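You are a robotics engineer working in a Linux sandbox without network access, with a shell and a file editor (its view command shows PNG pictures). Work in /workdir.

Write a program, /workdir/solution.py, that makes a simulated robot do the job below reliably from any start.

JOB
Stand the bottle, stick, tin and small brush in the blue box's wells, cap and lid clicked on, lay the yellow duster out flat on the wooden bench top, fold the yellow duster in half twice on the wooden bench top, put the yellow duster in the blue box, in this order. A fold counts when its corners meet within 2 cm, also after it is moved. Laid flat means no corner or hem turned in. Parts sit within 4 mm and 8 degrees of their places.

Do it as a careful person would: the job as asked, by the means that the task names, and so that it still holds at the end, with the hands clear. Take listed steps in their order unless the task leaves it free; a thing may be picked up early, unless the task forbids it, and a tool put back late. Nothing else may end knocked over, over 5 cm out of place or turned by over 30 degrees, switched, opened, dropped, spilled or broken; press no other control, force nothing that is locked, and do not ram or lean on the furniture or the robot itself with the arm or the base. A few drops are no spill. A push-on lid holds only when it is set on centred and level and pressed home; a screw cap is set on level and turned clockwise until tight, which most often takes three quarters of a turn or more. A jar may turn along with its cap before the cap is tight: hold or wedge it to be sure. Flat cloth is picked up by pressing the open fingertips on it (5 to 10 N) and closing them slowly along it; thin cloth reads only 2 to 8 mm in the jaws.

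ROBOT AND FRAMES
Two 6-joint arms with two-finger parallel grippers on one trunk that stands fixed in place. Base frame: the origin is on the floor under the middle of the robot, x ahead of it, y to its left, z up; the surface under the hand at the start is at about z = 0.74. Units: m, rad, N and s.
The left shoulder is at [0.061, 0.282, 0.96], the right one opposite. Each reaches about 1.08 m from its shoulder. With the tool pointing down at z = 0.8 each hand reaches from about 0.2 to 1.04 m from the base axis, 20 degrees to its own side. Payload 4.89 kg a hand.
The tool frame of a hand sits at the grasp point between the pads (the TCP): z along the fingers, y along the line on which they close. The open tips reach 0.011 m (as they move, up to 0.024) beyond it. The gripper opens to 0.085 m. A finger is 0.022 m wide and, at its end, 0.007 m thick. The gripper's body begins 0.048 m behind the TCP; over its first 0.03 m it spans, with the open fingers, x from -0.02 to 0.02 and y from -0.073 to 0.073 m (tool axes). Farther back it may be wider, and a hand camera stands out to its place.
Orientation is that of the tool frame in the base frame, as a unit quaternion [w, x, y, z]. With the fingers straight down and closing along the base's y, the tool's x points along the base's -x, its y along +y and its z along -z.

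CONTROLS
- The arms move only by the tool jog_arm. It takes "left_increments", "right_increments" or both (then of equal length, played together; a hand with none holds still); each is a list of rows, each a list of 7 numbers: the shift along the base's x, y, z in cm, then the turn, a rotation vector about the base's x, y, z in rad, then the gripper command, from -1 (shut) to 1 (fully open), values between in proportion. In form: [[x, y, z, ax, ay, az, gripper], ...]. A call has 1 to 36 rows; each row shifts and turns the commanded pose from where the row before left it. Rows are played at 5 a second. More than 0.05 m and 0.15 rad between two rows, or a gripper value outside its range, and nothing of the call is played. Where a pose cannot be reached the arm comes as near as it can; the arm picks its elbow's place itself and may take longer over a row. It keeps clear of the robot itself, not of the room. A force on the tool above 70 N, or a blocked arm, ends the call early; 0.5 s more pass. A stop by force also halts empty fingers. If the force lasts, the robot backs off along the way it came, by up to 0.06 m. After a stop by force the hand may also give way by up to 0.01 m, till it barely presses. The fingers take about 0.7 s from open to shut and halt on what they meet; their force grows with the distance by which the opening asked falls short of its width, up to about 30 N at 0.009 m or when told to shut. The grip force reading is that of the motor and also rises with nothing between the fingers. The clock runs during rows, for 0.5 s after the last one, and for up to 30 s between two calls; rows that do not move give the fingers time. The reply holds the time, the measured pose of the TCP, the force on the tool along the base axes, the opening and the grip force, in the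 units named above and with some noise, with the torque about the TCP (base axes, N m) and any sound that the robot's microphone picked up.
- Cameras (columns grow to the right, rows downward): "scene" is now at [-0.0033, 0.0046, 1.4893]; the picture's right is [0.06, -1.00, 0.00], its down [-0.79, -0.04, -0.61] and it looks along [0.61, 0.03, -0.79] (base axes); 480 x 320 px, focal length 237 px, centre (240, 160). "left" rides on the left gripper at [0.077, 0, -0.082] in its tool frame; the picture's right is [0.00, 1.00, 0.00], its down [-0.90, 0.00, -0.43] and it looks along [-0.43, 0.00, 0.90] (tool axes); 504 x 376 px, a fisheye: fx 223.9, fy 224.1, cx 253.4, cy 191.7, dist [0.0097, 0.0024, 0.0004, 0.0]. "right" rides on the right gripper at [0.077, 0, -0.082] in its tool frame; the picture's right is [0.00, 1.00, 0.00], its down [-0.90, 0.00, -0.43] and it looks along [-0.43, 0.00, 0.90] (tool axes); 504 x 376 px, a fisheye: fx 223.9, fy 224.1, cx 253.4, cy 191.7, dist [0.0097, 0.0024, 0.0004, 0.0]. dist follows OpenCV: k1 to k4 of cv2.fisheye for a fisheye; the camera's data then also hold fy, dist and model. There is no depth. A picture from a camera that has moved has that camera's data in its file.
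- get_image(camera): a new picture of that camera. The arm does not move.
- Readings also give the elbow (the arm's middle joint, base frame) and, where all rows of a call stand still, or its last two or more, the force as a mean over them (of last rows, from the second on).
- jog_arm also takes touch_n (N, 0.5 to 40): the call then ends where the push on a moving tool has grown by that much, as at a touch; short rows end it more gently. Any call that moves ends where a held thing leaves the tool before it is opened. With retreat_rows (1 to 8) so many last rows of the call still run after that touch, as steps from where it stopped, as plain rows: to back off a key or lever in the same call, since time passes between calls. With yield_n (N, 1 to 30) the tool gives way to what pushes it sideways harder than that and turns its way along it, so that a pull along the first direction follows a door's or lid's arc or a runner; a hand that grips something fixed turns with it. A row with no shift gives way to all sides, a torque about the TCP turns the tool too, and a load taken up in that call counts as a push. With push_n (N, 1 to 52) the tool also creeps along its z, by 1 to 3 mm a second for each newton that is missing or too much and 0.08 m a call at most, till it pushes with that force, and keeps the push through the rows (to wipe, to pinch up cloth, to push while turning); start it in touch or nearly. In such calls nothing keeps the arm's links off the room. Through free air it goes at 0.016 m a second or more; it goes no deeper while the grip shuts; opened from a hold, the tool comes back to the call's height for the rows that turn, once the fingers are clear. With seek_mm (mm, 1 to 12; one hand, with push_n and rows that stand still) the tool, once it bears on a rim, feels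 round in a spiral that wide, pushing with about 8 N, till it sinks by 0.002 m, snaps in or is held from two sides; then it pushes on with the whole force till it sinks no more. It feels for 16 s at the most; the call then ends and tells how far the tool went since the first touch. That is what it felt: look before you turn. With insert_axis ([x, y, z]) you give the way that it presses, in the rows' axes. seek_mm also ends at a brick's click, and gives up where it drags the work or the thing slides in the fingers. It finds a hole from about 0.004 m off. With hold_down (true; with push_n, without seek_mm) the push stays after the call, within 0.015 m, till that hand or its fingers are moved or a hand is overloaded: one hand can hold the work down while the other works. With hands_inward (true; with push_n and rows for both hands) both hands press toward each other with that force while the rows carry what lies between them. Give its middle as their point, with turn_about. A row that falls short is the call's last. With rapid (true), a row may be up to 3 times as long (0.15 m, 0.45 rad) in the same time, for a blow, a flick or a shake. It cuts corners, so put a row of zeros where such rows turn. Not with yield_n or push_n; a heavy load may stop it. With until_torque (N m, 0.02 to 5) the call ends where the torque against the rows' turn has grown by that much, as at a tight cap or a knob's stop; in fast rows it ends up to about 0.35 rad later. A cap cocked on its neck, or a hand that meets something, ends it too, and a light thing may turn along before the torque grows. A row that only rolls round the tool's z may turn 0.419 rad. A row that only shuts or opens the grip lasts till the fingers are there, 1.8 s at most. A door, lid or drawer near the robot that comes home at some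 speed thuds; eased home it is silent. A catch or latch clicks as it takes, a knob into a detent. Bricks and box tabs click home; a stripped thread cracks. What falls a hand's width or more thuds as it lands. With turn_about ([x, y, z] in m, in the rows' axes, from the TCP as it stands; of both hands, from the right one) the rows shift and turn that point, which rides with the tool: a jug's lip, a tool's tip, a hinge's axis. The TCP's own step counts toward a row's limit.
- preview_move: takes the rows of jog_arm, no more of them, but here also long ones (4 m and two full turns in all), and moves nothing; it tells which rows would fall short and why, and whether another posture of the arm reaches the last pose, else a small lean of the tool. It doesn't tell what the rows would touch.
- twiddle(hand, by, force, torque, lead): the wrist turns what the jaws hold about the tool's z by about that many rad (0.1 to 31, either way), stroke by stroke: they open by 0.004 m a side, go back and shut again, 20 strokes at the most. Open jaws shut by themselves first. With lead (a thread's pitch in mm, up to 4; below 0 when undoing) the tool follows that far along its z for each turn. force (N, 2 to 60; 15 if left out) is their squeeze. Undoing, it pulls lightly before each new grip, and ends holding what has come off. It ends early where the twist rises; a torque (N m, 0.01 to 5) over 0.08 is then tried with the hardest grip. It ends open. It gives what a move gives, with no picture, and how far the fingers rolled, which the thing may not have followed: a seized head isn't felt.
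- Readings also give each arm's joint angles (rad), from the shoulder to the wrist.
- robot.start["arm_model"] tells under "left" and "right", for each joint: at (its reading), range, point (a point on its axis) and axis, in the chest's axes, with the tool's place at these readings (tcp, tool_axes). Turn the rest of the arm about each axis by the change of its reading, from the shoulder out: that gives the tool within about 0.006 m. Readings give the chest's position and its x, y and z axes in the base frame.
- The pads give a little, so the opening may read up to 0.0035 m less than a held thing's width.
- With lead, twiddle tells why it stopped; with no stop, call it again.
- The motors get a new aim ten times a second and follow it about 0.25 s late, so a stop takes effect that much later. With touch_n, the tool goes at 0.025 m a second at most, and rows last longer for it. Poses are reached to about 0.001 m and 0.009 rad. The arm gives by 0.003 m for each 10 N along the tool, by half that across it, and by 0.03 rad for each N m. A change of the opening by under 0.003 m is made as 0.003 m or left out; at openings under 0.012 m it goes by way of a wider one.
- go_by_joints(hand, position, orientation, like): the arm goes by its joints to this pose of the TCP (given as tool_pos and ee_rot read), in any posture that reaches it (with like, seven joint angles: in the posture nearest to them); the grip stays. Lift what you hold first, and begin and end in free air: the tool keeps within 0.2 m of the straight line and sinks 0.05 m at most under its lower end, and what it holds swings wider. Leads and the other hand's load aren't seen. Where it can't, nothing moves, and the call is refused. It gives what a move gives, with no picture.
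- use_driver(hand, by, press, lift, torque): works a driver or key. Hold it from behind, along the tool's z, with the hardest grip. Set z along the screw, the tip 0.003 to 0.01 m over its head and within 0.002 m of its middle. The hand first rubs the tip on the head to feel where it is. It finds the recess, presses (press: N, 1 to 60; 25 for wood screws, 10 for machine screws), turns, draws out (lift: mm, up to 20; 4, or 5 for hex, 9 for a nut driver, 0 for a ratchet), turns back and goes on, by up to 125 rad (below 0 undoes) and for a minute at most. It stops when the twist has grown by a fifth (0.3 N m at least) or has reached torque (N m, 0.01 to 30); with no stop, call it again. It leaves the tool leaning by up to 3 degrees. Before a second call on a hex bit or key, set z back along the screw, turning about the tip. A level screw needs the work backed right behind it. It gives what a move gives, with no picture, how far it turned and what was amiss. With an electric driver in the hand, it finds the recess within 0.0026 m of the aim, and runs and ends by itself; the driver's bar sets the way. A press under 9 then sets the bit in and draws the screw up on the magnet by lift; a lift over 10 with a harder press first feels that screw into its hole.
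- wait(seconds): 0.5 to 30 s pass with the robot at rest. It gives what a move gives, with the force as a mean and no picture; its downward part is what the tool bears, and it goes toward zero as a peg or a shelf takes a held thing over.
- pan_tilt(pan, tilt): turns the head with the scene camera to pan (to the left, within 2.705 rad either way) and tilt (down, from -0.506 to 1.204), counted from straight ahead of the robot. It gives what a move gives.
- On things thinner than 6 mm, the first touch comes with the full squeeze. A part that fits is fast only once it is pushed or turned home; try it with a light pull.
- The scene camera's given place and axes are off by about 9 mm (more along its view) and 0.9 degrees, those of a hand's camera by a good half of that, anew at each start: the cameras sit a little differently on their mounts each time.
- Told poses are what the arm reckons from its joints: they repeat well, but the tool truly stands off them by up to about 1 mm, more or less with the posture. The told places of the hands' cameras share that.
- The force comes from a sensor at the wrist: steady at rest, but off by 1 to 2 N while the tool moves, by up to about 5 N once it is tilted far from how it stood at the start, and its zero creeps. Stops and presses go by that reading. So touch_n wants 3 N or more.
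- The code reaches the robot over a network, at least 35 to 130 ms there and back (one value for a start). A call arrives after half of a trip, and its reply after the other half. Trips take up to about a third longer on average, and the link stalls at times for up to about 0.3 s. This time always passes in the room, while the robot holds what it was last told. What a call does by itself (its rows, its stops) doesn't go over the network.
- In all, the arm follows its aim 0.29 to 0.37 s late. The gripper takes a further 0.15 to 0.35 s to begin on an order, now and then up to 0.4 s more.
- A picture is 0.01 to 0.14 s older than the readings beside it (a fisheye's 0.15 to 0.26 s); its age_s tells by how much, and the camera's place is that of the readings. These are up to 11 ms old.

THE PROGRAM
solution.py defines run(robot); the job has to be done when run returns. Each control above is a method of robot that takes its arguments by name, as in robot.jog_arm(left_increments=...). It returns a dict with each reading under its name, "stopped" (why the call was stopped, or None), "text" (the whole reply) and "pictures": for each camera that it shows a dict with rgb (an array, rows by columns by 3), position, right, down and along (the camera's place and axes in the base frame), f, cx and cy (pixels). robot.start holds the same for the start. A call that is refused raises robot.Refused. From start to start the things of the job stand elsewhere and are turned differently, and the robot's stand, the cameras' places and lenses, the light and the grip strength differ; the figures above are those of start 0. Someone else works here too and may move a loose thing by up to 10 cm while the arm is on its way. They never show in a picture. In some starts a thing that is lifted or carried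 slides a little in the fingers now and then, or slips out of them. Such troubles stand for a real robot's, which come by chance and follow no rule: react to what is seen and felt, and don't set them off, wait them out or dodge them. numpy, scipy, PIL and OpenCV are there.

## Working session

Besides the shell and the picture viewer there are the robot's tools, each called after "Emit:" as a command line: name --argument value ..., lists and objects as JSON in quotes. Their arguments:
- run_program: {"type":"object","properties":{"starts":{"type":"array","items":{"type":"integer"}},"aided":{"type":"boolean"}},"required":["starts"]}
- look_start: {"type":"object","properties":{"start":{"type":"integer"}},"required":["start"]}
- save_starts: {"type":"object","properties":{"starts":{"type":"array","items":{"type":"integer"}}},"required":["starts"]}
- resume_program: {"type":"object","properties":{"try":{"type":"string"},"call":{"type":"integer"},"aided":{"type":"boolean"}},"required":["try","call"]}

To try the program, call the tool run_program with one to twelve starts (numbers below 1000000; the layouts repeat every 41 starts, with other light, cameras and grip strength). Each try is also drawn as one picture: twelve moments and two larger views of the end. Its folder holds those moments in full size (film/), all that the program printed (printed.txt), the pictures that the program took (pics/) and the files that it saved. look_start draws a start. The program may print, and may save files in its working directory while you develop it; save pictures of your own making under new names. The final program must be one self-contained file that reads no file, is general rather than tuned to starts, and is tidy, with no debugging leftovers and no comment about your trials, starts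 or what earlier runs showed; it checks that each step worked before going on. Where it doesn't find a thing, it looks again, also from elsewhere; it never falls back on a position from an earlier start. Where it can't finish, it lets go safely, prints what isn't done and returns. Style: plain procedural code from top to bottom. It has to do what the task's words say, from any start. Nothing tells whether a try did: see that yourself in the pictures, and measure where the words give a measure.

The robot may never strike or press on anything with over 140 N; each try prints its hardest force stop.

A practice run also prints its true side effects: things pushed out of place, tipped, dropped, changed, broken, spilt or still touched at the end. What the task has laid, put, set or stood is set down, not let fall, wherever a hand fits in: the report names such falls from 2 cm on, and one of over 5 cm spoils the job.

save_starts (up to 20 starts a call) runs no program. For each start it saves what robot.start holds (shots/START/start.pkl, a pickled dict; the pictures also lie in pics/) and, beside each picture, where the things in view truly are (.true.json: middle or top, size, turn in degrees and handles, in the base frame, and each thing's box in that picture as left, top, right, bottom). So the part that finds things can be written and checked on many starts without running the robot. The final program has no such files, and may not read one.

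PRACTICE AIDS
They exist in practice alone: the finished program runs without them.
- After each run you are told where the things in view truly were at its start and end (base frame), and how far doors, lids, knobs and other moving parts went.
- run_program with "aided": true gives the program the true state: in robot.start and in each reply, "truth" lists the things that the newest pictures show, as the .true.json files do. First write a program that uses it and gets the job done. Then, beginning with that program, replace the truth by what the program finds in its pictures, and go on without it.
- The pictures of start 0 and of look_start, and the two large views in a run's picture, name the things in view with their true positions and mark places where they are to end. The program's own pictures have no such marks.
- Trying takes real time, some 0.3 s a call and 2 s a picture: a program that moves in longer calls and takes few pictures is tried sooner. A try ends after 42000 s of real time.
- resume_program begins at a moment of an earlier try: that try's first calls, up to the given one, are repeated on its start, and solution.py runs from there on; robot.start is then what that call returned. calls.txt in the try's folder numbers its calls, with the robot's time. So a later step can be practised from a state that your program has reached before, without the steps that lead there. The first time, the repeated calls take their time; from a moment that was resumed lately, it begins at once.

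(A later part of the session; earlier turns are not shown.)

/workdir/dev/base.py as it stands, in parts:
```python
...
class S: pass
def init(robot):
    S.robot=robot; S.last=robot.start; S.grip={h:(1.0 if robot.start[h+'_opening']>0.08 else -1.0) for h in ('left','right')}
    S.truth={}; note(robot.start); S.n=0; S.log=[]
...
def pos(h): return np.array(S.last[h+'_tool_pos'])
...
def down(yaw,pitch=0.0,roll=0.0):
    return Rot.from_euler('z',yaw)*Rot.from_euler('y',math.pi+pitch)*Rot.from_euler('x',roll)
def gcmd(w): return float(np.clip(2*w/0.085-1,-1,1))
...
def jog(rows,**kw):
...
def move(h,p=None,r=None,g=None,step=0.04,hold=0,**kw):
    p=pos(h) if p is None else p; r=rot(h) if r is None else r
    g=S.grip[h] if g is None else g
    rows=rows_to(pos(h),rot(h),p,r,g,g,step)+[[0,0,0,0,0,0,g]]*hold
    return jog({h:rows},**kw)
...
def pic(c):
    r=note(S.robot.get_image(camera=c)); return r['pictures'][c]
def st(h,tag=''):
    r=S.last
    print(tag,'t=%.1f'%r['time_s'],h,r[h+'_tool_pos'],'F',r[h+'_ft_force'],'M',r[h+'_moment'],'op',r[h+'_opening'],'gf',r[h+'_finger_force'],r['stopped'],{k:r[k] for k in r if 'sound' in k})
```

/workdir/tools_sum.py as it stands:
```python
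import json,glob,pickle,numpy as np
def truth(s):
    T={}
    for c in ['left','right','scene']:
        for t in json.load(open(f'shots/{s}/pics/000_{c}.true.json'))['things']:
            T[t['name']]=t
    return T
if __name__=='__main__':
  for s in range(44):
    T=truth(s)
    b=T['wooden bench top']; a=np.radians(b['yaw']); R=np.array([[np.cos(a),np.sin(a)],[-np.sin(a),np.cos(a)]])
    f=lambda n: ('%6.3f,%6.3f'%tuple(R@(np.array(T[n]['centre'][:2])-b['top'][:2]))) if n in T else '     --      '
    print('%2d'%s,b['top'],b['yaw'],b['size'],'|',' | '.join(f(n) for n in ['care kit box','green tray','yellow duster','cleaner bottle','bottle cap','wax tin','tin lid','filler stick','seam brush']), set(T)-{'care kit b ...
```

View /tmp/a.png

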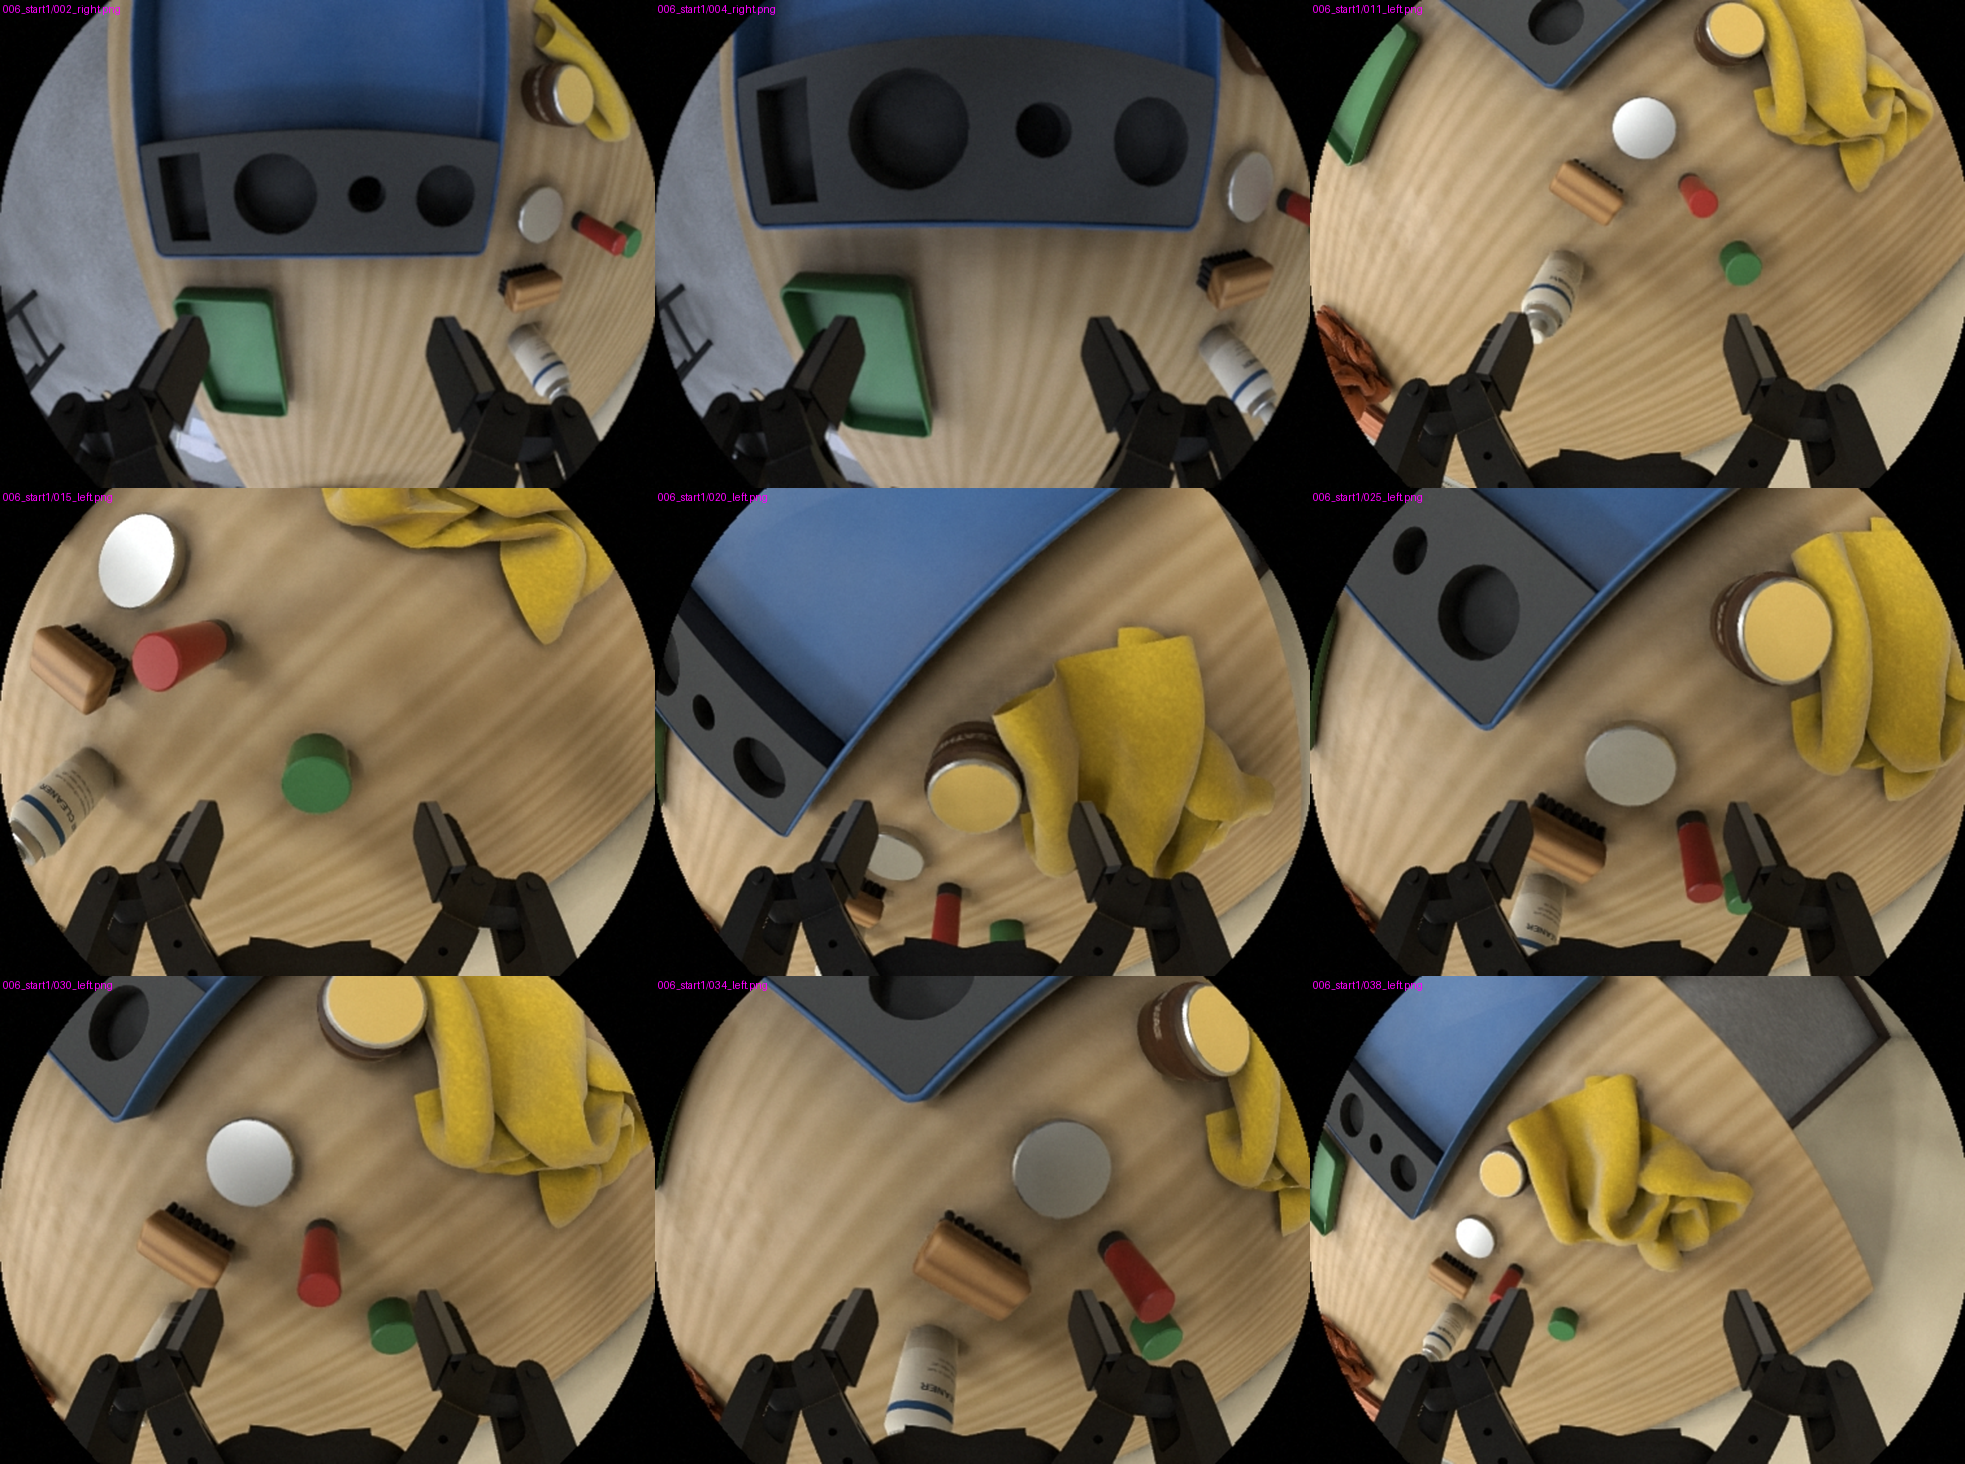

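View /workdir/runs/006_start1/film.png

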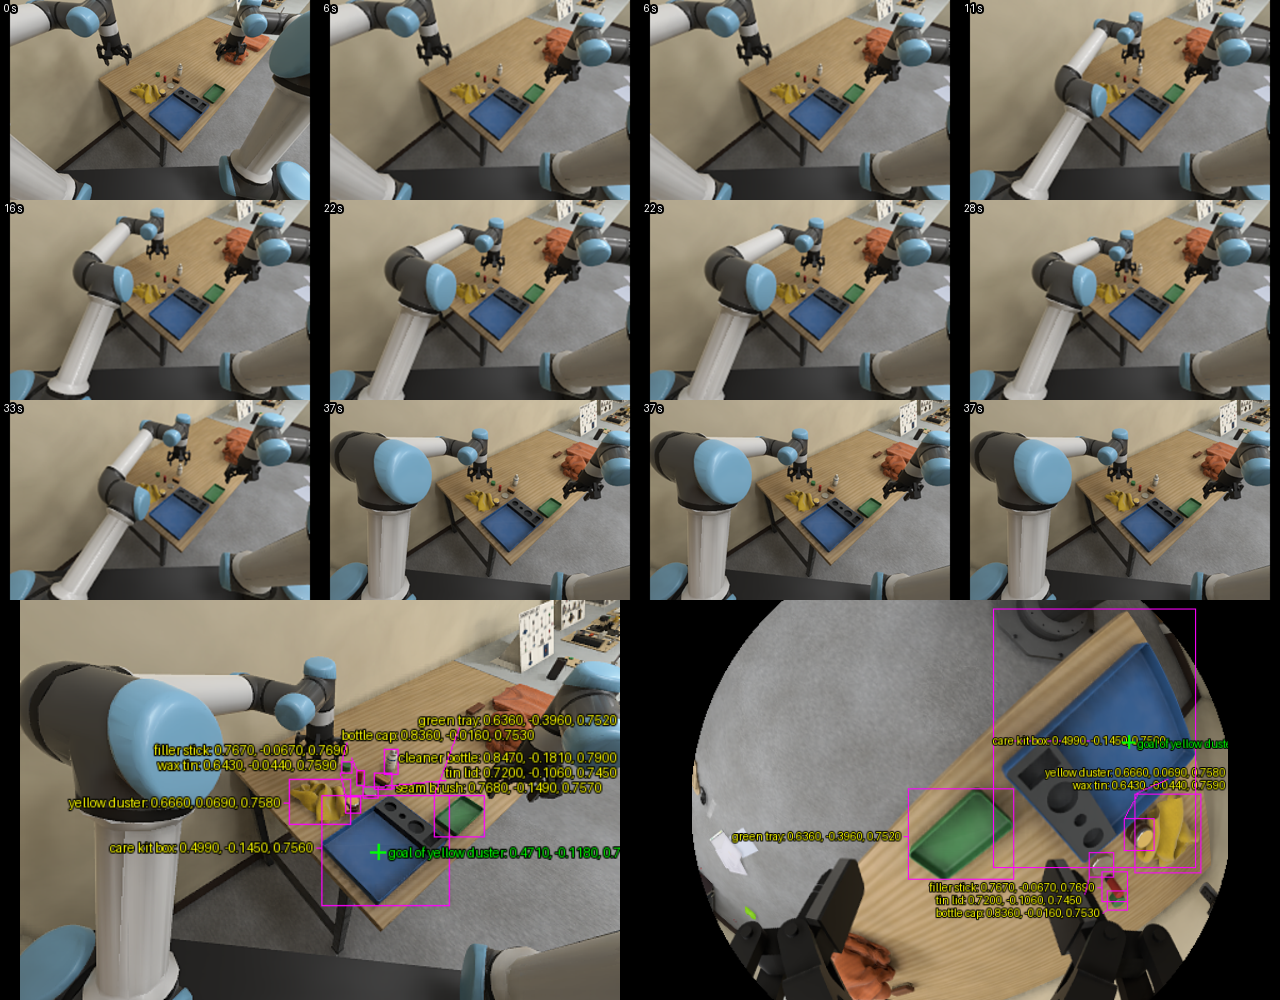

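```bash
cd /workdir/dev; cat > vis.py <<'E'
import json, numpy as np, cv2
def load(path):
    p=json.load(open(path.replace('.png','.json')))
    p['rgb']=cv2.imread(path)[:,:,::-1].copy()
    for k in ('position','right','down','along'): p[k]=np.array(p[k])
    return p
def project(p,P):
    d=np.asarray(P,float)-p['position']
    x=d@p['right']; y=d@p['down']; z=d@p['along']
    if 'dist' in p:
        r=np.hypot(x,y)+1e-12; t=np.arctan2(r,z); k=p['dist']; t2=t*t
        td=t*(1+t2*(k[0]+t2*(k[1]+t2*(k[2]+t2*k[3]))))
        return np.stack([p['cx']+p['f']*td*x/r,p['cy']+p['fy']*td*y/r],-1)
    return np.stack([p['cx']+p['f']*x/z,p['cy']+p['f']*y/z],-1)
def ortho(p,c,yaw,hw,hh,res,z):
    a=np.arange(-hw,hw,res); b=np.arange(hh,-hh,-res); A,B=np.meshgrid(a,b)
    P=np.stack([c[0]+A*np.cos(yaw)-B*np.sin(yaw),c[1]+A*np.sin(yaw)+B*np.cos(yaw),A*0+z],-1)
    uv=project(p,P).astype(np.float32)
    return cv2.remap(p['rgb'],uv[...,0],uv[...,1],cv2.INTER_CUBIC)
E
python3 - <<'E'
from vis import *
import sys; sys.path.insert(0,'..')
ims=[]
for n in ['002','004']:
    p=load(f'../runs/006_start1/pics/{n}_right.png'); a=np.radians(-45)
    c=np.array([0.499,-0.145])+0.11*np.array([np.cos(a),np.sin(a)])
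    im=ortho(p,c,a+np.pi/2,0.14,0.06,0.0002,0.770)
    im=(255*(im/255.)**0.55).astype(np.uint8)
    for i in range(0,1400,50): cv2.line(im,(i,0),(i,8),(255,255,0))
    for i in range(0,600,50): cv2.line(im,(0,i),(8,i),(255,255,0))
    ims.append(im)
cv2.imwrite('/tmp/a.png',np.vstack(ims)[:,:,::-1])
import os; os.chdir('..')
from tools_sum import truth
for s in range(41):
    T=truth(s); out=[]
    for n in ['cleaner bottle','bottle cap','wax tin','tin lid','filler stick','seam brush']:
        c=np.array(T[n]['centre'][:2]); dl=np.linalg.norm(c-[.06,.42]); dr=np.linalg.norm(c-[.06,-.42])
        if min(dl,dr)>0.87: out.append('%s %.3f %.3f'%(n,dl,dr))
    print(s,out)
E
```

```text
0 ['seam brush 0.952 1.037']
1 ['bottle cap 0.890 0.875']
2 ['tin lid 0.939 0.974', 'filler stick 0.881 0.993']
3 ['bottle cap 0.949 1.062']
4 []
5 ['cleaner bottle 0.918 0.925']
6 []
7 ['tin lid 0.882 0.912', 'filler stick 0.960 0.927']
8 ['wax tin 0.904 0.991', 'seam brush 0.874 0.878']
9 ['cleaner bottle 0.906 0.978', 'bottle cap 1.014 1.029', 'filler stick 0.940 0.888']
10 ['tin lid 0.916 0.890', 'seam brush 1.015 1.110']
11 ['filler stick 0.941 1.084', 'seam brush 0.944 0.998']
12 ['filler stick 0.919 0.938']
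13 []
14 ['tin lid 0.990 0.946']
15 ['filler stick 0.931 0.994', 'seam brush 0.931 1.052']
16 ['wax tin 0.924 1.041', 'filler stick 0.891 0.980', 'seam brush 0.925 0.914']
17 ['bottle cap 0.944 1.016', 'seam brush 0.910 0.894']
18 ['filler stick 1.007 0.925', 'seam brush 0.916 0.988']
19 ['filler stick 0.973 1.004', 'seam brush 0.896 0.958']
20 ['tin lid 0.924 0.979', 'filler stick 1.000 1.047', 'seam brush 1.061 0.943']
21 ['tin lid 0.886 0.906', 'seam brush 0.944 1.006']
22 ['seam brush 1.011 1.084']
23 ['wax tin 0.936 0.997', 'seam brush 0.888 0.917']
24 ['wax tin 0.998 0.873']
25 []
26 ['bottle cap 1.035 1.085']
27 ['wax tin 0.877 0.995', 'seam brush 0.949 0.913']
28 ['filler stick 0.901 1.044', 'seam brush 0.920 0.920']
29 []
30 ['wax tin 0.936 0.923']
31 ['tin lid 0.909 0.904']
32 ['wax tin 0.941 0.972']
33 ['filler stick 0.989 1.083', 'seam brush 0.965 0.999']
34 ['filler stick 0.942 1.099']
35 ['seam brush 0.963 1.024']
36 ['wax tin 0.929 1.011', 'seam brush 0.876 0.909']
37 ['filler stick 0.908 0.908', 'seam brush 0.958 0.988']
38 ['wax tin 0.935 0.936']
39 ['tin lid 0.945 0.875', 'filler stick 1.029 0.900', 'seam brush 1.049 0.984']
40 []
```

View /tmp/a.png

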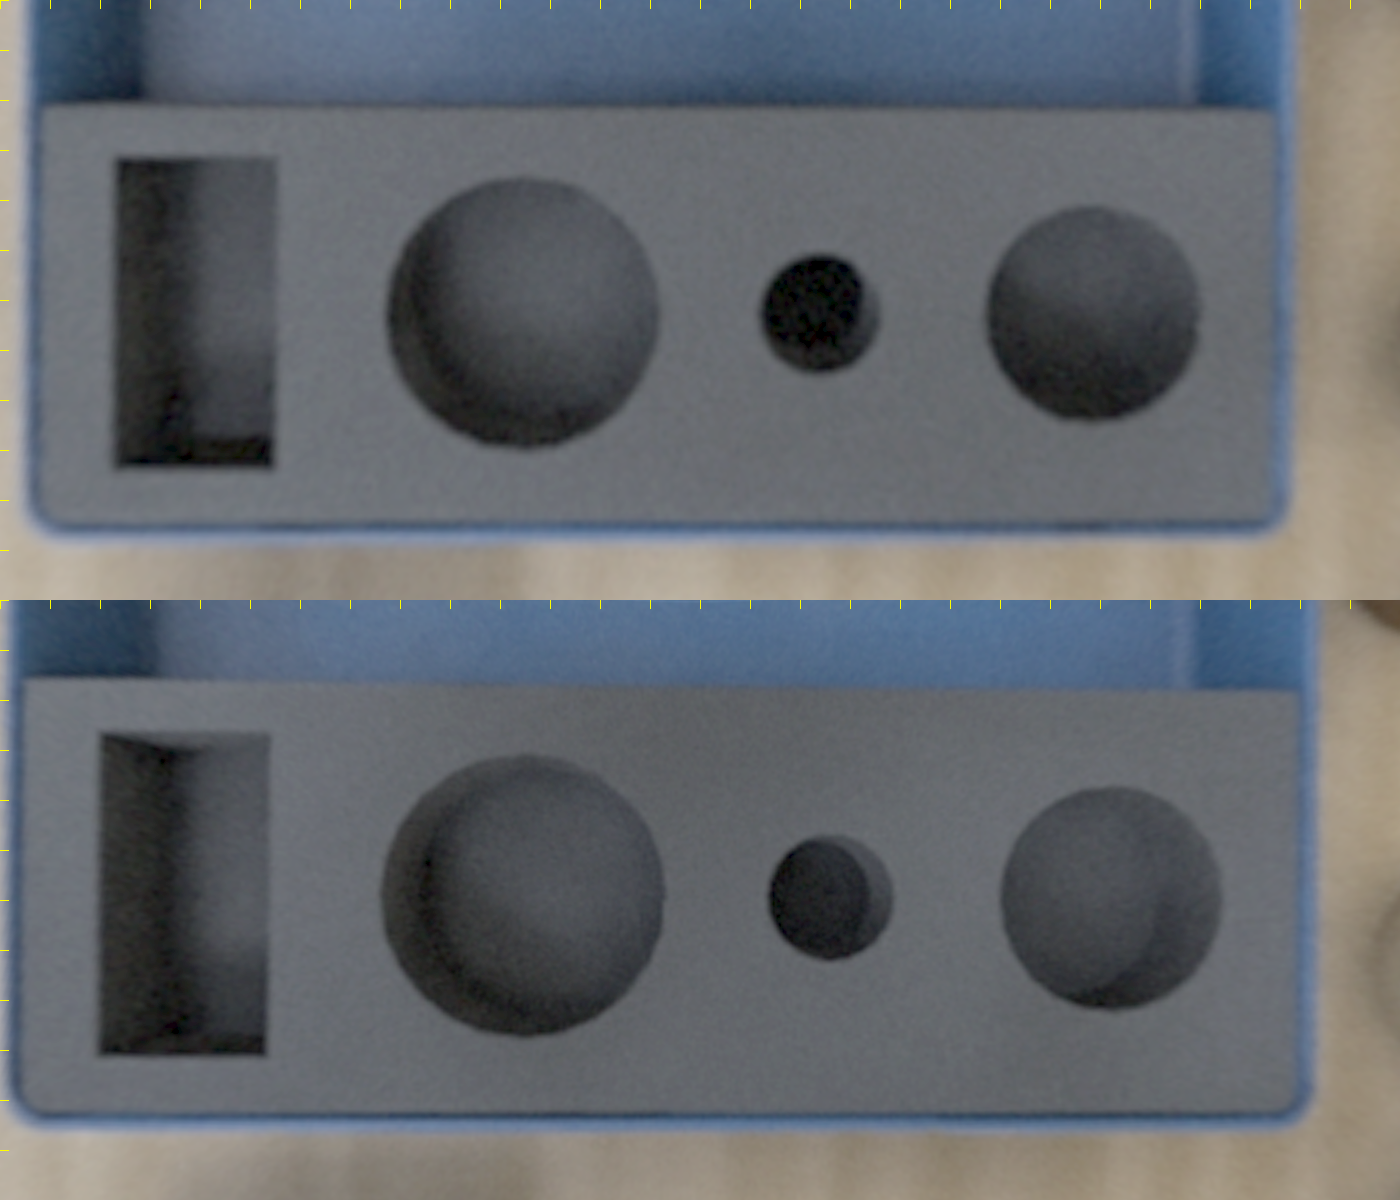

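```bash
cd /workdir/dev; cat > e2.py <<'E'
def tip(w): return 0.011+math.sqrt(0.0571**2-(w/2-0.005)**2)-0.043
def settle(h,p,r,g=None):
    move(h,p,r,g,hold=1)
    for i in range(2):
        if np.linalg.norm(pos(h)-p)>0.0003: move(h,p,r,g,hold=0)
def run(robot):
    init(robot)
    T={k:dict(v) for k,v in S.truth.items()}
    box=np.array(T['care kit box']['centre']); a=math.radians(T['care kit box']['yaw'])
    u=np.array([math.cos(a),math.sin(a),0]); v=np.array([-math.sin(a),math.cos(a),0])
    W={'cleaner bottle':0.0805,'filler stick':0.0297,'wax tin':-0.0253,'seam brush':-0.0863,'tin lid':-0.0253,'bottle cap':0.0805}
    D={'cleaner bottle':0.045,'filler stick':0.022,'wax tin':0.011,'seam brush':0.009,'tin lid':0.008,'bottle cap':0.016}
    move('right',np.array([0.45,-0.5,1.0]),down(0))
    h='left'
    for n in ['seam brush','wax tin','tin lid','filler stick','cleaner bottle','bottle cap']:
        c=np.array(T[n]['centre']); top=T[n]['foot_top_z'][1]; w=T[n]['size'][1]
        yaw=a; ya=a
        if n=='seam brush':
            yaw=(math.radians(T[n]['yaw'])-a+math.pi/2)%math.pi-math.pi/2+a
        if n=='bottle cap': yaw=a+math.pi/2
        if n in('filler stick','cleaner bottle','bottle cap','tin lid'): ya=a+math.pi/2
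        z=top-D[n]+tip(w)
        op=gcmd(w+0.016)
        move(h,np.r_[pos(h)[:2],0.90])
        move(h,np.r_[c[:2],0.90],down(yaw),op)
        settle(h,np.r_[c[:2],top+0.035],down(yaw)); pic(h)
        settle(h,np.r_[c[:2],z],down(yaw)); st(h,n+' at'); 
        move(h,g=-1,hold=2); st(h,'shut')
        move(h,np.r_[c[:2],0.90],hold=1); st(h,'lifted'); pic(h); print(S.truth[n])
        wp=box+0.113*u+W[n]*v
        off=z-0.74
        zr={'tin lid':0.785,'bottle cap':0.845}.get(n,0.772)
        move(h,np.r_[wp[:2],0.90],down(ya))
        settle(h,np.r_[wp[:2],zr+off+0.006],down(ya)); st(h,'over'); pic(h); print(S.truth[n], wp)
        r=jog({h:[[0,0,-0.3,0,0,0,-1]]*15},touch_n=5); st(h,'touch'); print('bottom',pos(h)[2]-off); 
        if n in('tin lid','bottle cap'):
            r=jog({h:[[0,0,0,0,0,0,-1]]*10},push_n=35); st(h,'push'); print(r['text'])
        pic(h); print(S.truth[n])
        move(h,g=op,hold=2); st(h,'open')
        move(h,np.r_[wp[:2],0.90]); pic(h); print(S.truth[n])
    move(h,np.array([0.6,0.2,1.0]),down(0),1)
E
cat base.py e2.py > ../solution.py
```

```text
(no output)
```

Emit:
run_program --starts '[4]' --aided true

```text
start 4: the program ran to its end; ended at 187 s after 136 calls; force stops 1, the hardest at 97 N; side effects: none; picture: runs/007_start4/film.png
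truly, at the start (base frame, m): cleaner bottle middle [0.562, 0.174, 0.79], turned -44.0 degrees; filler stick middle [0.771, 0.162, 0.769], turned -78.0 degrees; wax tin middle [0.66, -0.057, 0.759], turned -59.0 degrees; seam brush middle [0.767, -0.19, 0.757], turned -113.0 degrees; bottle cap middle [0.545, 0.051, 0.753], turned -48.0 degrees; tin lid middle [0.84, -0.129, 0.745], turned -79.0 degrees; yellow duster middle [0.632, 0.104, 0.758], its own corners [[0.654, 0.16, 0.75], [0.726, 0.146, 0.744], [0.56, 0.044, 0.744], [0.535, 0.107, 0.741]], 26% lying open; wooden bench top top [1.029, -0.343, 0.74], turned -45.0 degrees; blue box top [0.436, -0.082, 0.744], turned -45.0 degrees; green tray middle [0.601, -0.361, 0.752], turned -45.0 degrees; care kit box middle [0.463, -0.11, 0.756], turned -45.0 degrees
truly, at the end (base frame, m): cleaner bottle middle [0.488, 0.138, 0.759], turned 77.0 degrees; filler stick middle [0.565, -0.17, 0.769], turned 12.0 degrees; wax tin middle [0.7, -0.033, 0.759], turned -80.0 degrees; seam brush middle [0.767, -0.19, 0.757], turned -113.0 degrees; bottle cap middle [0.546, 0.05, 0.753], turned -47.0 degrees; tin lid middle [0.84, -0.129, 0.745], turned -79.0 degrees; yellow duster middle [0.629, 0.103, 0.752], its own corners [[0.654, 0.157, 0.741], [0.726, 0.143, 0.745], [0.562, 0.043, 0.744], [0.535, 0.107, 0.741]], 28% lying open; wooden bench top top [1.029, -0.343, 0.74], turned -45.0 degrees; blue box top [0.635, 0.116, 0.773], turned -46.0 degrees; care kit box middle [0.664, 0.09, 0.784], turned -46.0 degrees; green tray middle [0.601, -0.361, 0.752], turned -45.0 degrees
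 left [0.5479, 0.048, 0.7905] F [-4.5, -0.2, 24.8] M [0.21, -0.18, 0.02] op 0.0524 gf 11.0 None {}
shut t=167.3 left [0.5476, 0.0483, 0.7978] F [-9.3, 1.9, 40.4] M [0.39, -0.15, 0.04] op 0.0 gf 32.4 None {}
STOP stopped in row 4 (left hand): the held thing left the tool; the commanded pose is now the measured one
lifted t=168.6 left [0.5436, 0.0527, 0.8831] F [-1.1, 0.0, -0.4] M [-0.02, -0.14, -0.02] op 0.0 gf 31.2 stopped in row 4 (left hand): the held thing left the tool; the commanded pose is now the measured one {}
{'name': 'bottle cap', 'centre': [0.546, 0.05, 0.753], 'size': [0.034, 0.034, 0.027], 'yaw': -47.0, 'tilt': 0, 'foot_top_z': [0.74, 0.767]}
over t=173.7 left [0.6007, -0.1332, 0.8855] F [-0.2, 0.0, 0.1] M [0.0, -0.02, -0.01] op 0.0 gf 30.8 None {}
{'name': 'bottle cap', 'centre': [0.546, 0.05, 0.753], 'size': [0.034, 0.034, 0.027], 'yaw': -47.0, 'tilt': 0, 'foot_top_z': [0.74, 0.767]} [ 0.59982516 -0.13298097  0.756     ]
touch t=177.7 left [0.6004, -0.1334, 0.8408] F [-0.5, -1.1, 0.6] M [0.16, -0.08, 0.0] op 0.0 gf 31.3 None {}
bottom 0.8059751847293697
push t=180.4 left [0.6006, -0.1337, 0.7807] F [-0.5, 0.3, -0.1] M [-0.02, -0.06, 0.01] op 0.0 gf 31.9 None {}
time_s: 180.4
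left_tool_pos: [0.6006, -0.1337, 0.7807]
left_ee_rot: [-0.003, -0.381, 0.924, 0.0]
left_ft_force: [-0.5, 0.3, -0.1]
left_mean force: [-0.14, -0.13, 0.27]
left_moment: [-0.02, -0.06, 0.01]
left_opening: 0.0
left_finger_force: 31.9
left_joint angles: [0.621, 0.885, 0.0, 1.239, 2.122, 1.567, 1.405]
left_elbow: [0.3233, 0.2231, 1.2289]
right_tool_pos: [0.45, -0.5, 0.9998]
right_ee_rot: [0.0, 0.0, 1.0, 0.0]
right_ft_force: [0.2, -0.1, -0.1]
right_mean force: [0.12, -0.18, -0.12]
right_moment: [0.01, 0.03, -0.01]
right_opening: 0.0852
right_finger_force: 0.0
right_joint angles: [-0.545, -0.223, 0.0, 2.138, 1.915, 1.571, -0.546]
right_elbow: [-0.017, -0.365, 1.3742]
left joints allow a turn about the tool's z of: [4.363, -1.571]
chest position: [0.0, 0.0001, 0.96]
chest axes: [[1.0, 0.0, 0.0], [0.0, 1.0, 0.0], [0.0, 0.0, 1.0]]
head pan, tilt: [-0.035, 0.916]
stops so far: 1, the hardest at 97 N
{'name': 'bottle cap', 'centre': [0.546, 0.05, 0.753], 'size': [0.034, 0.034, 0.027], 'yaw': -47.0, 'tilt': 0, 'foot_top_z': [0.74, 0.767]}
open t=182.5 left [0.6006, -0.1337, 0.7809] F [-0.2, 0.2, 0.0] M [-0.01, -0.02, 0.01] op 0.05 gf 0.1 None {}
{'name': 'bottle cap', 'centre': [0.546, 0.05, 0.753], 'size': [0.034, 0.034, 0.027], 'yaw': -47.0, 'tilt': 0, 'foot_top_z': [0.74, 0.767]}
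```

```bash
cd /workdir; R=$(ls -d runs/* | tail -1); cat $R/printed.txt | grep -v '^right\|^chest\|^head\|joint\|elbow'
```

```text
seam brush at t=13.3 left [0.7612, -0.1847, 0.8042] F [-0.9, 0.2, -0.1] M [-0.02, -0.09, -0.01] op 0.0432 gf 0.2 None {}
shut t=15.2 left [0.7612, -0.1847, 0.8042] F [-0.8, -0.3, 0.2] M [0.05, -0.08, -0.01] op 0.0 gf 32.0 None {}
lifted t=16.2 left [0.7607, -0.1839, 0.8252] F [-0.7, 0.4, 0.0] M [-0.05, -0.09, -0.02] op 0.0 gf 32.5 None {}
{'name': 'seam brush', 'centre': [0.767, -0.19, 0.757], 'size': [0.055, 0.027, 0.034], 'yaw': -113.0, 'tilt': 0, 'foot_top_z': [0.74, 0.774]}
over t=22.2 left [0.4814, -0.25, 0.827] F [-0.5, -0.1, 0.1] M [0.02, -0.08, -0.02] op 0.0 gf 32.1 None {}
{'name': 'seam brush', 'centre': [0.767, -0.19, 0.757], 'size': [0.055, 0.027, 0.034], 'yaw': -113.0, 'tilt': 0, 'foot_top_z': [0.74, 0.774]} [ 0.48187975 -0.25092638  0.756     ]
touch t=26.1 left [0.4812, -0.2502, 0.782] F [-0.7, 0.5, 0.1] M [-0.05, -0.09, -0.01] op 0.0 gf 32.0 None {}
bottom 0.7325362062911107
{'name': 'seam brush', 'centre': [0.767, -0.19, 0.757], 'size': [0.055, 0.027, 0.034], 'yaw': -113.0, 'tilt': 0, 'foot_top_z': [0.74, 0.774]}
open t=32.4 left [0.4811, -0.2502, 0.7822] F [-0.1, 0.6, 0.0] M [-0.05, -0.05, 0.02] op 0.024 gf 0.0 None {}
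{'name': 'seam brush', 'centre': [0.767, -0.19, 0.757], 'size': [0.055, 0.027, 0.034], 'yaw': -113.0, 'tilt': 0, 'foot_top_z': [0.74, 0.774]}
wax tin at t=44.1 left [0.6605, -0.0574, 0.7888] F [-2.5, 0.9, 18.3] M [-0.24, 0.0, 0.02] op 0.0881 gf 2.0 None {}
shut t=50.3 left [0.6614, -0.0579, 0.7884] F [1.0, -2.3, 17.0] M [-0.07, 0.05, 0.06] op 0.0881 gf 1.8 None {}
STOP stopped in row 3 (left hand): the held thing left the tool; the commanded pose is now the measured one
lifted t=51.7 left [0.6579, -0.0547, 0.862] F [-0.3, 0.7, -0.2] M [-0.12, -0.06, -0.01] op 0.0 gf 23.5 stopped in row 3 (left hand): the held thing left the tool; the commanded pose is now the measured one {}
{'name': 'wax tin', 'centre': [0.648, -0.053, 0.759], 'size': [0.048, 0.048, 0.038], 'yaw': -61.0, 'tilt': 0, 'foot_top_z': [0.74, 0.778]}
over t=57.1 left [0.5252, -0.208, 0.8265] F [-0.9, 0.6, 0.2] M [-0.08, -0.1, -0.01] op 0.0 gf 29.8 None {}
{'name': 'wax tin', 'centre': [0.648, -0.053, 0.759], 'size': [0.048, 0.048, 0.038], 'yaw': -61.0, 'tilt': 0, 'foot_top_z': [0.74, 0.778]} [ 0.52501326 -0.20779287  0.756     ]
touch t=61.0 left [0.5254, -0.2078, 0.782] F [-1.0, 0.2, 0.0] M [-0.03, -0.14, 0.01] op 0.0 gf 30.3 None {}
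bottom 0.7331538302197826
{'name': 'wax tin', 'centre': [0.648, -0.053, 0.759], 'size': [0.048, 0.048, 0.038], 'yaw': -61.0, 'tilt': 0, 'foot_top_z': [0.74, 0.778]}
open t=63.3 left [0.5252, -0.2078, 0.7819] F [-0.2, 0.0, 0.1] M [0.0, -0.02, -0.01] op 0.0648 gf 0.0 None {}
{'name': 'wax tin', 'centre': [0.648, -0.053, 0.759], 'size': [0.048, 0.048, 0.038], 'yaw': -61.0, 'tilt': 0, 'foot_top_z': [0.74, 0.778]}
tin lid at t=75.8 left [0.8034, -0.1311, 0.827] F [-0.2, 0.0, 0.2] M [0.0, -0.02, -0.01] op 0.0648 gf 0.1 None {}
shut t=78.0 left [0.8033, -0.1311, 0.8269] F [-0.3, 0.2, 0.1] M [-0.03, -0.03, -0.01] op 0.0 gf 33.9 None {}
lifted t=78.9 left [0.8055, -0.1302, 0.8346] F [-0.6, -0.3, -0.1] M [0.05, -0.09, -0.01] op 0.0 gf 33.7 None {}
{'name': 'tin lid', 'centre': [0.84, -0.129, 0.745], 'size': [0.05, 0.05, 0.011], 'yaw': -79.0, 'tilt': 0, 'foot_top_z': [0.74, 0.751]}
over t=85.7 left [0.5246, -0.2086, 0.8156] F [-0.2, -0.2, 0.5] M [0.05, -0.03, -0.01] op 0.0 gf 33.8 None {}
{'name': 'tin lid', 'centre': [0.84, -0.129, 0.745], 'size': [0.05, 0.05, 0.011], 'yaw': -79.0, 'tilt': 0, 'foot_top_z': [0.74, 0.751]} [ 0.52501326 -0.20779287  0.756     ]
touch t=89.6 left [0.5249, -0.2082, 0.7701] F [-0.1, 0.0, 0.6] M [-0.01, -0.03, 0.01] op 0.0 gf 33.2 None {}
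bottom 0.745617199026229
push t=92.3 left [0.5248, -0.2083, 0.7636] F [-7.6, 9.2, 34.5] M [0.15, 0.23, 0.0] op 0.0 gf 33.8 None {}
time_s: 92.3
left_tool_pos: [0.5248, -0.2083, 0.7636]
left_ee_rot: [0.0, -0.383, 0.924, 0.0]
left_ft_force: [-7.6, 9.2, 34.5]
left_mean force: [-5.92, 7.13, 26.45]
left_moment: [0.15, 0.23, 0.0]
left_opening: 0.0
left_finger_force: 33.8
{'name': 'tin lid', 'centre': [0.84, -0.129, 0.745], 'size': [0.05, 0.05, 0.011], 'yaw': -79.0, 'tilt': 0, 'foot_top_z': [0.74, 0.751]}
open t=95.1 left [0.5253, -0.2082, 0.7636] F [0.0, -0.1, 0.2] M [0.04, 0.0, 0.0] op 0.066 gf 0.1 None {}
{'name': 'tin lid', 'centre': [0.84, -0.129, 0.745], 'size': [0.05, 0.05, 0.011], 'yaw': -79.0, 'tilt': 0, 'foot_top_z': [0.74, 0.751]}
filler stick at t=107.4 left [0.7712, 0.1619, 0.8008] F [-0.1, -0.1, 0.5] M [0.02, -0.03, -0.01] op 0.0372 gf 0.1 None {}
shut t=109.4 left [0.7713, 0.1619, 0.8008] F [-0.2, -0.4, 0.6] M [0.07, -0.06, -0.01] op 0.0196 gf 41.6 None {}
lifted t=111.0 left [0.7707, 0.1618, 0.9003] F [-0.6, -0.2, 0.0] M [0.03, -0.06, -0.02] op 0.0196 gf 42.4 None {}
{'name': 'filler stick', 'centre': [0.771, 0.162, 0.869], 'size': [0.021, 0.021, 0.058], 'yaw': -78.0, 'tilt': 1, 'foot_top_z': [0.839, 0.898]}
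over t=117.6 left [0.5633, -0.1699, 0.8382] F [-0.4, -0.2, 0.5] M [0.04, -0.06, -0.02] op 0.0196 gf 41.9 None {}
{'name': 'filler stick', 'centre': [0.564, -0.17, 0.807], 'size': [0.021, 0.021, 0.058], 'yaw': 12.0, 'tilt': 1, 'foot_top_z': [0.777, 0.836]} [ 0.56390414 -0.16890199  0.756     ]
STOP stopped in row 15 (left hand): the force on the tool changed by as much as was asked; the commanded pose now lies on the row's line, as far along as the tool got
touch t=121.5 left [0.5643, -0.1698, 0.8007] F [-0.5, 0.3, -0.2] M [-0.04, -0.08, -0.02] op 0.0196 gf 41.9 stopped in row 15 (left hand): the force on the tool changed by as much as was asked; the commanded pose now lies on the row's line, as far along as the tool got {}
bottom 0.739865503433214
{'name': 'filler stick', 'centre': [0.565, -0.17, 0.769], 'size': [0.021, 0.021, 0.058], 'yaw': 12.0, 'tilt': 1, 'foot_top_z': [0.74, 0.798]}
open t=123.6 left [0.5643, -0.1698, 0.8007] F [-0.5, 0.3, 0.2] M [-0.03, -0.07, -0.02] op 0.0372 gf 0.0 None {}
{'name': 'filler stick', 'centre': [0.565, -0.17, 0.769], 'size': [0.021, 0.021, 0.058], 'yaw': 12.0, 'tilt': 0, 'foot_top_z': [0.74, 0.798]}
cleaner bottle at t=135.8 left [0.5621, 0.1732, 0.8183] F [-0.3, 0.3, 0.4] M [-0.04, -0.02, 0.0] op 0.0544 gf 0.1 None {}
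shut t=138.0 left [0.562, 0.1733, 0.8183] F [-0.6, 0.6, 0.6] M [-0.09, -0.08, 0.0] op 0.0 gf 33.6 None {}
lifted t=139.5 left [0.5621, 0.1743, 0.9003] F [-1.0, -0.4, -0.2] M [0.06, -0.12, -0.03] op 0.0 gf 33.9 None {}
{'name': 'cleaner bottle', 'centre': [0.484, 0.177, 0.759], 'size': [0.038, 0.038, 0.1], 'yaw': -115.0, 'tilt': 90, 'foot_top_z': [0.732, 0.785]}
over t=146.0 left [0.5995, -0.1329, 0.8569] F [-0.6, 0.3, 0.2] M [-0.02, -0.08, 0.0] op 0.0 gf 33.9 None {}
{'name': 'cleaner bottle', 'centre': [0.484, 0.177, 0.759], 'size': [0.038, 0.038, 0.1], 'yaw': -115.0, 'tilt': 90, 'foot_top_z': [0.732, 0.785]} [ 0.59982516 -0.13298097  0.756     ]
touch t=150.0 left [0.5994, -0.1326, 0.8118] F [-0.5, 0.6, -0.1] M [-0.08, -0.08, -0.02] op 0.0 gf 34.1 None {}
bottom 0.7334428866359526
{'name': 'cleaner bottle', 'centre': [0.484, 0.177, 0.759], 'size': [0.038, 0.038, 0.1], 'yaw': -115.0, 'tilt': 90, 'foot_top_z': [0.732, 0.785]}
open t=152.2 left [0.5994, -0.1326, 0.812] F [-0.3, 0.8, -0.2] M [-0.12, -0.05, -0.02] op 0.0544 gf 0.2 None {}
{'name': 'cleaner bottle', 'centre': [0.484, 0.177, 0.759], 'size': [0.038, 0.038, 0.1], 'yaw': -115.0, 'tilt': 90, 'foot_top_z': [0.732, 0.785]}
STOP stopped in row 1 (left hand): the force on the tool passed its limit at 97 N (the readings are from after the stop); the commanded pose is now the measured one
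bottle cap at t=164.6 left [0.5479, 0.048, 0.7905] F [-4.5, -0.2, 24.8] M [0.21, -0.18, 0.02] op 0.0524 gf 11.0 None {}
shut t=167.3 left [0.5476, 0.0483, 0.7978] F [-9.3, 1.9, 40.4] M [0.39, -0.15, 0.04] op 0.0 gf 32.4 None {}
STOP stopped in row 4 (left hand): the held thing left the tool; the commanded pose is now the measured one
lifted t=168.6 left [0.5436, 0.0527, 0.8831] F [-1.1, 0.0, -0.4] M [-0.02, -0.14, -0.02] op 0.0 gf 31.2 stopped in row 4 (left hand): the held thing left the tool; the commanded pose is now the measured one {}
{'name': 'bottle cap', 'centre': [0.546, 0.05, 0.753], 'size': [0.034, 0.034, 0.027], 'yaw': -47.0, 'tilt': 0, 'foot_top_z': [0.74, 0.767]}
over t=173.7 left [0.6007, -0.1332, 0.8855] F [-0.2, 0.0, 0.1] M [0.0, -0.02, -0.01] op 0.0 gf 30.8 None {}
{'name': 'bottle cap', 'centre': [0.546, 0.05, 0.753], 'size': [0.034, 0.034, 0.027], 'yaw': -47.0, 'tilt': 0, 'foot_top_z': [0.74, 0.767]} [ 0.59982516 -0.13298097  0.756     ]
touch t=177.7 left [0.6004, -0.1334, 0.8408] F [-0.5, -1.1, 0.6] M [0.16, -0.08, 0.0] op 0.0 gf 31.3 None {}
bottom 0.8059751847293697
push t=180.4 left [0.6006, -0.1337, 0.7807] F [-0.5, 0.3, -0.1] M [-0.02, -0.06, 0.01] op 0.0 gf 31.9 None {}
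time_s: 180.4
left_tool_pos: [0.6006, -0.1337, 0.7807]
left_ee_rot: [-0.003, -0.381, 0.924, 0.0]
left_ft_force: [-0.5, 0.3, -0.1]
left_mean force: [-0.14, -0.13, 0.27]
left_moment: [-0.02, -0.06, 0.01]
left_opening: 0.0
left_finger_force: 31.9
stops so far: 1, the hardest at 97 N
{'name': 'bottle cap', 'centre': [0.546, 0.05, 0.753], 'size': [0.034, 0.034, 0.027], 'yaw': -47.0, 'tilt': 0, 'foot_top_z': [0.74, 0.767]}
open t=182.5 left [0.6006, -0.1337, 0.7809] F [-0.2, 0.2, 0.0] M [-0.01, -0.02, 0.01] op 0.05 gf 0.1 None {}
{'name': 'bottle cap', 'centre': [0.546, 0.05, 0.753], 'size': [0.034, 0.034, 0.027], 'yaw': -47.0, 'tilt': 0, 'foot_top_z': [0.74, 0.767]}
```

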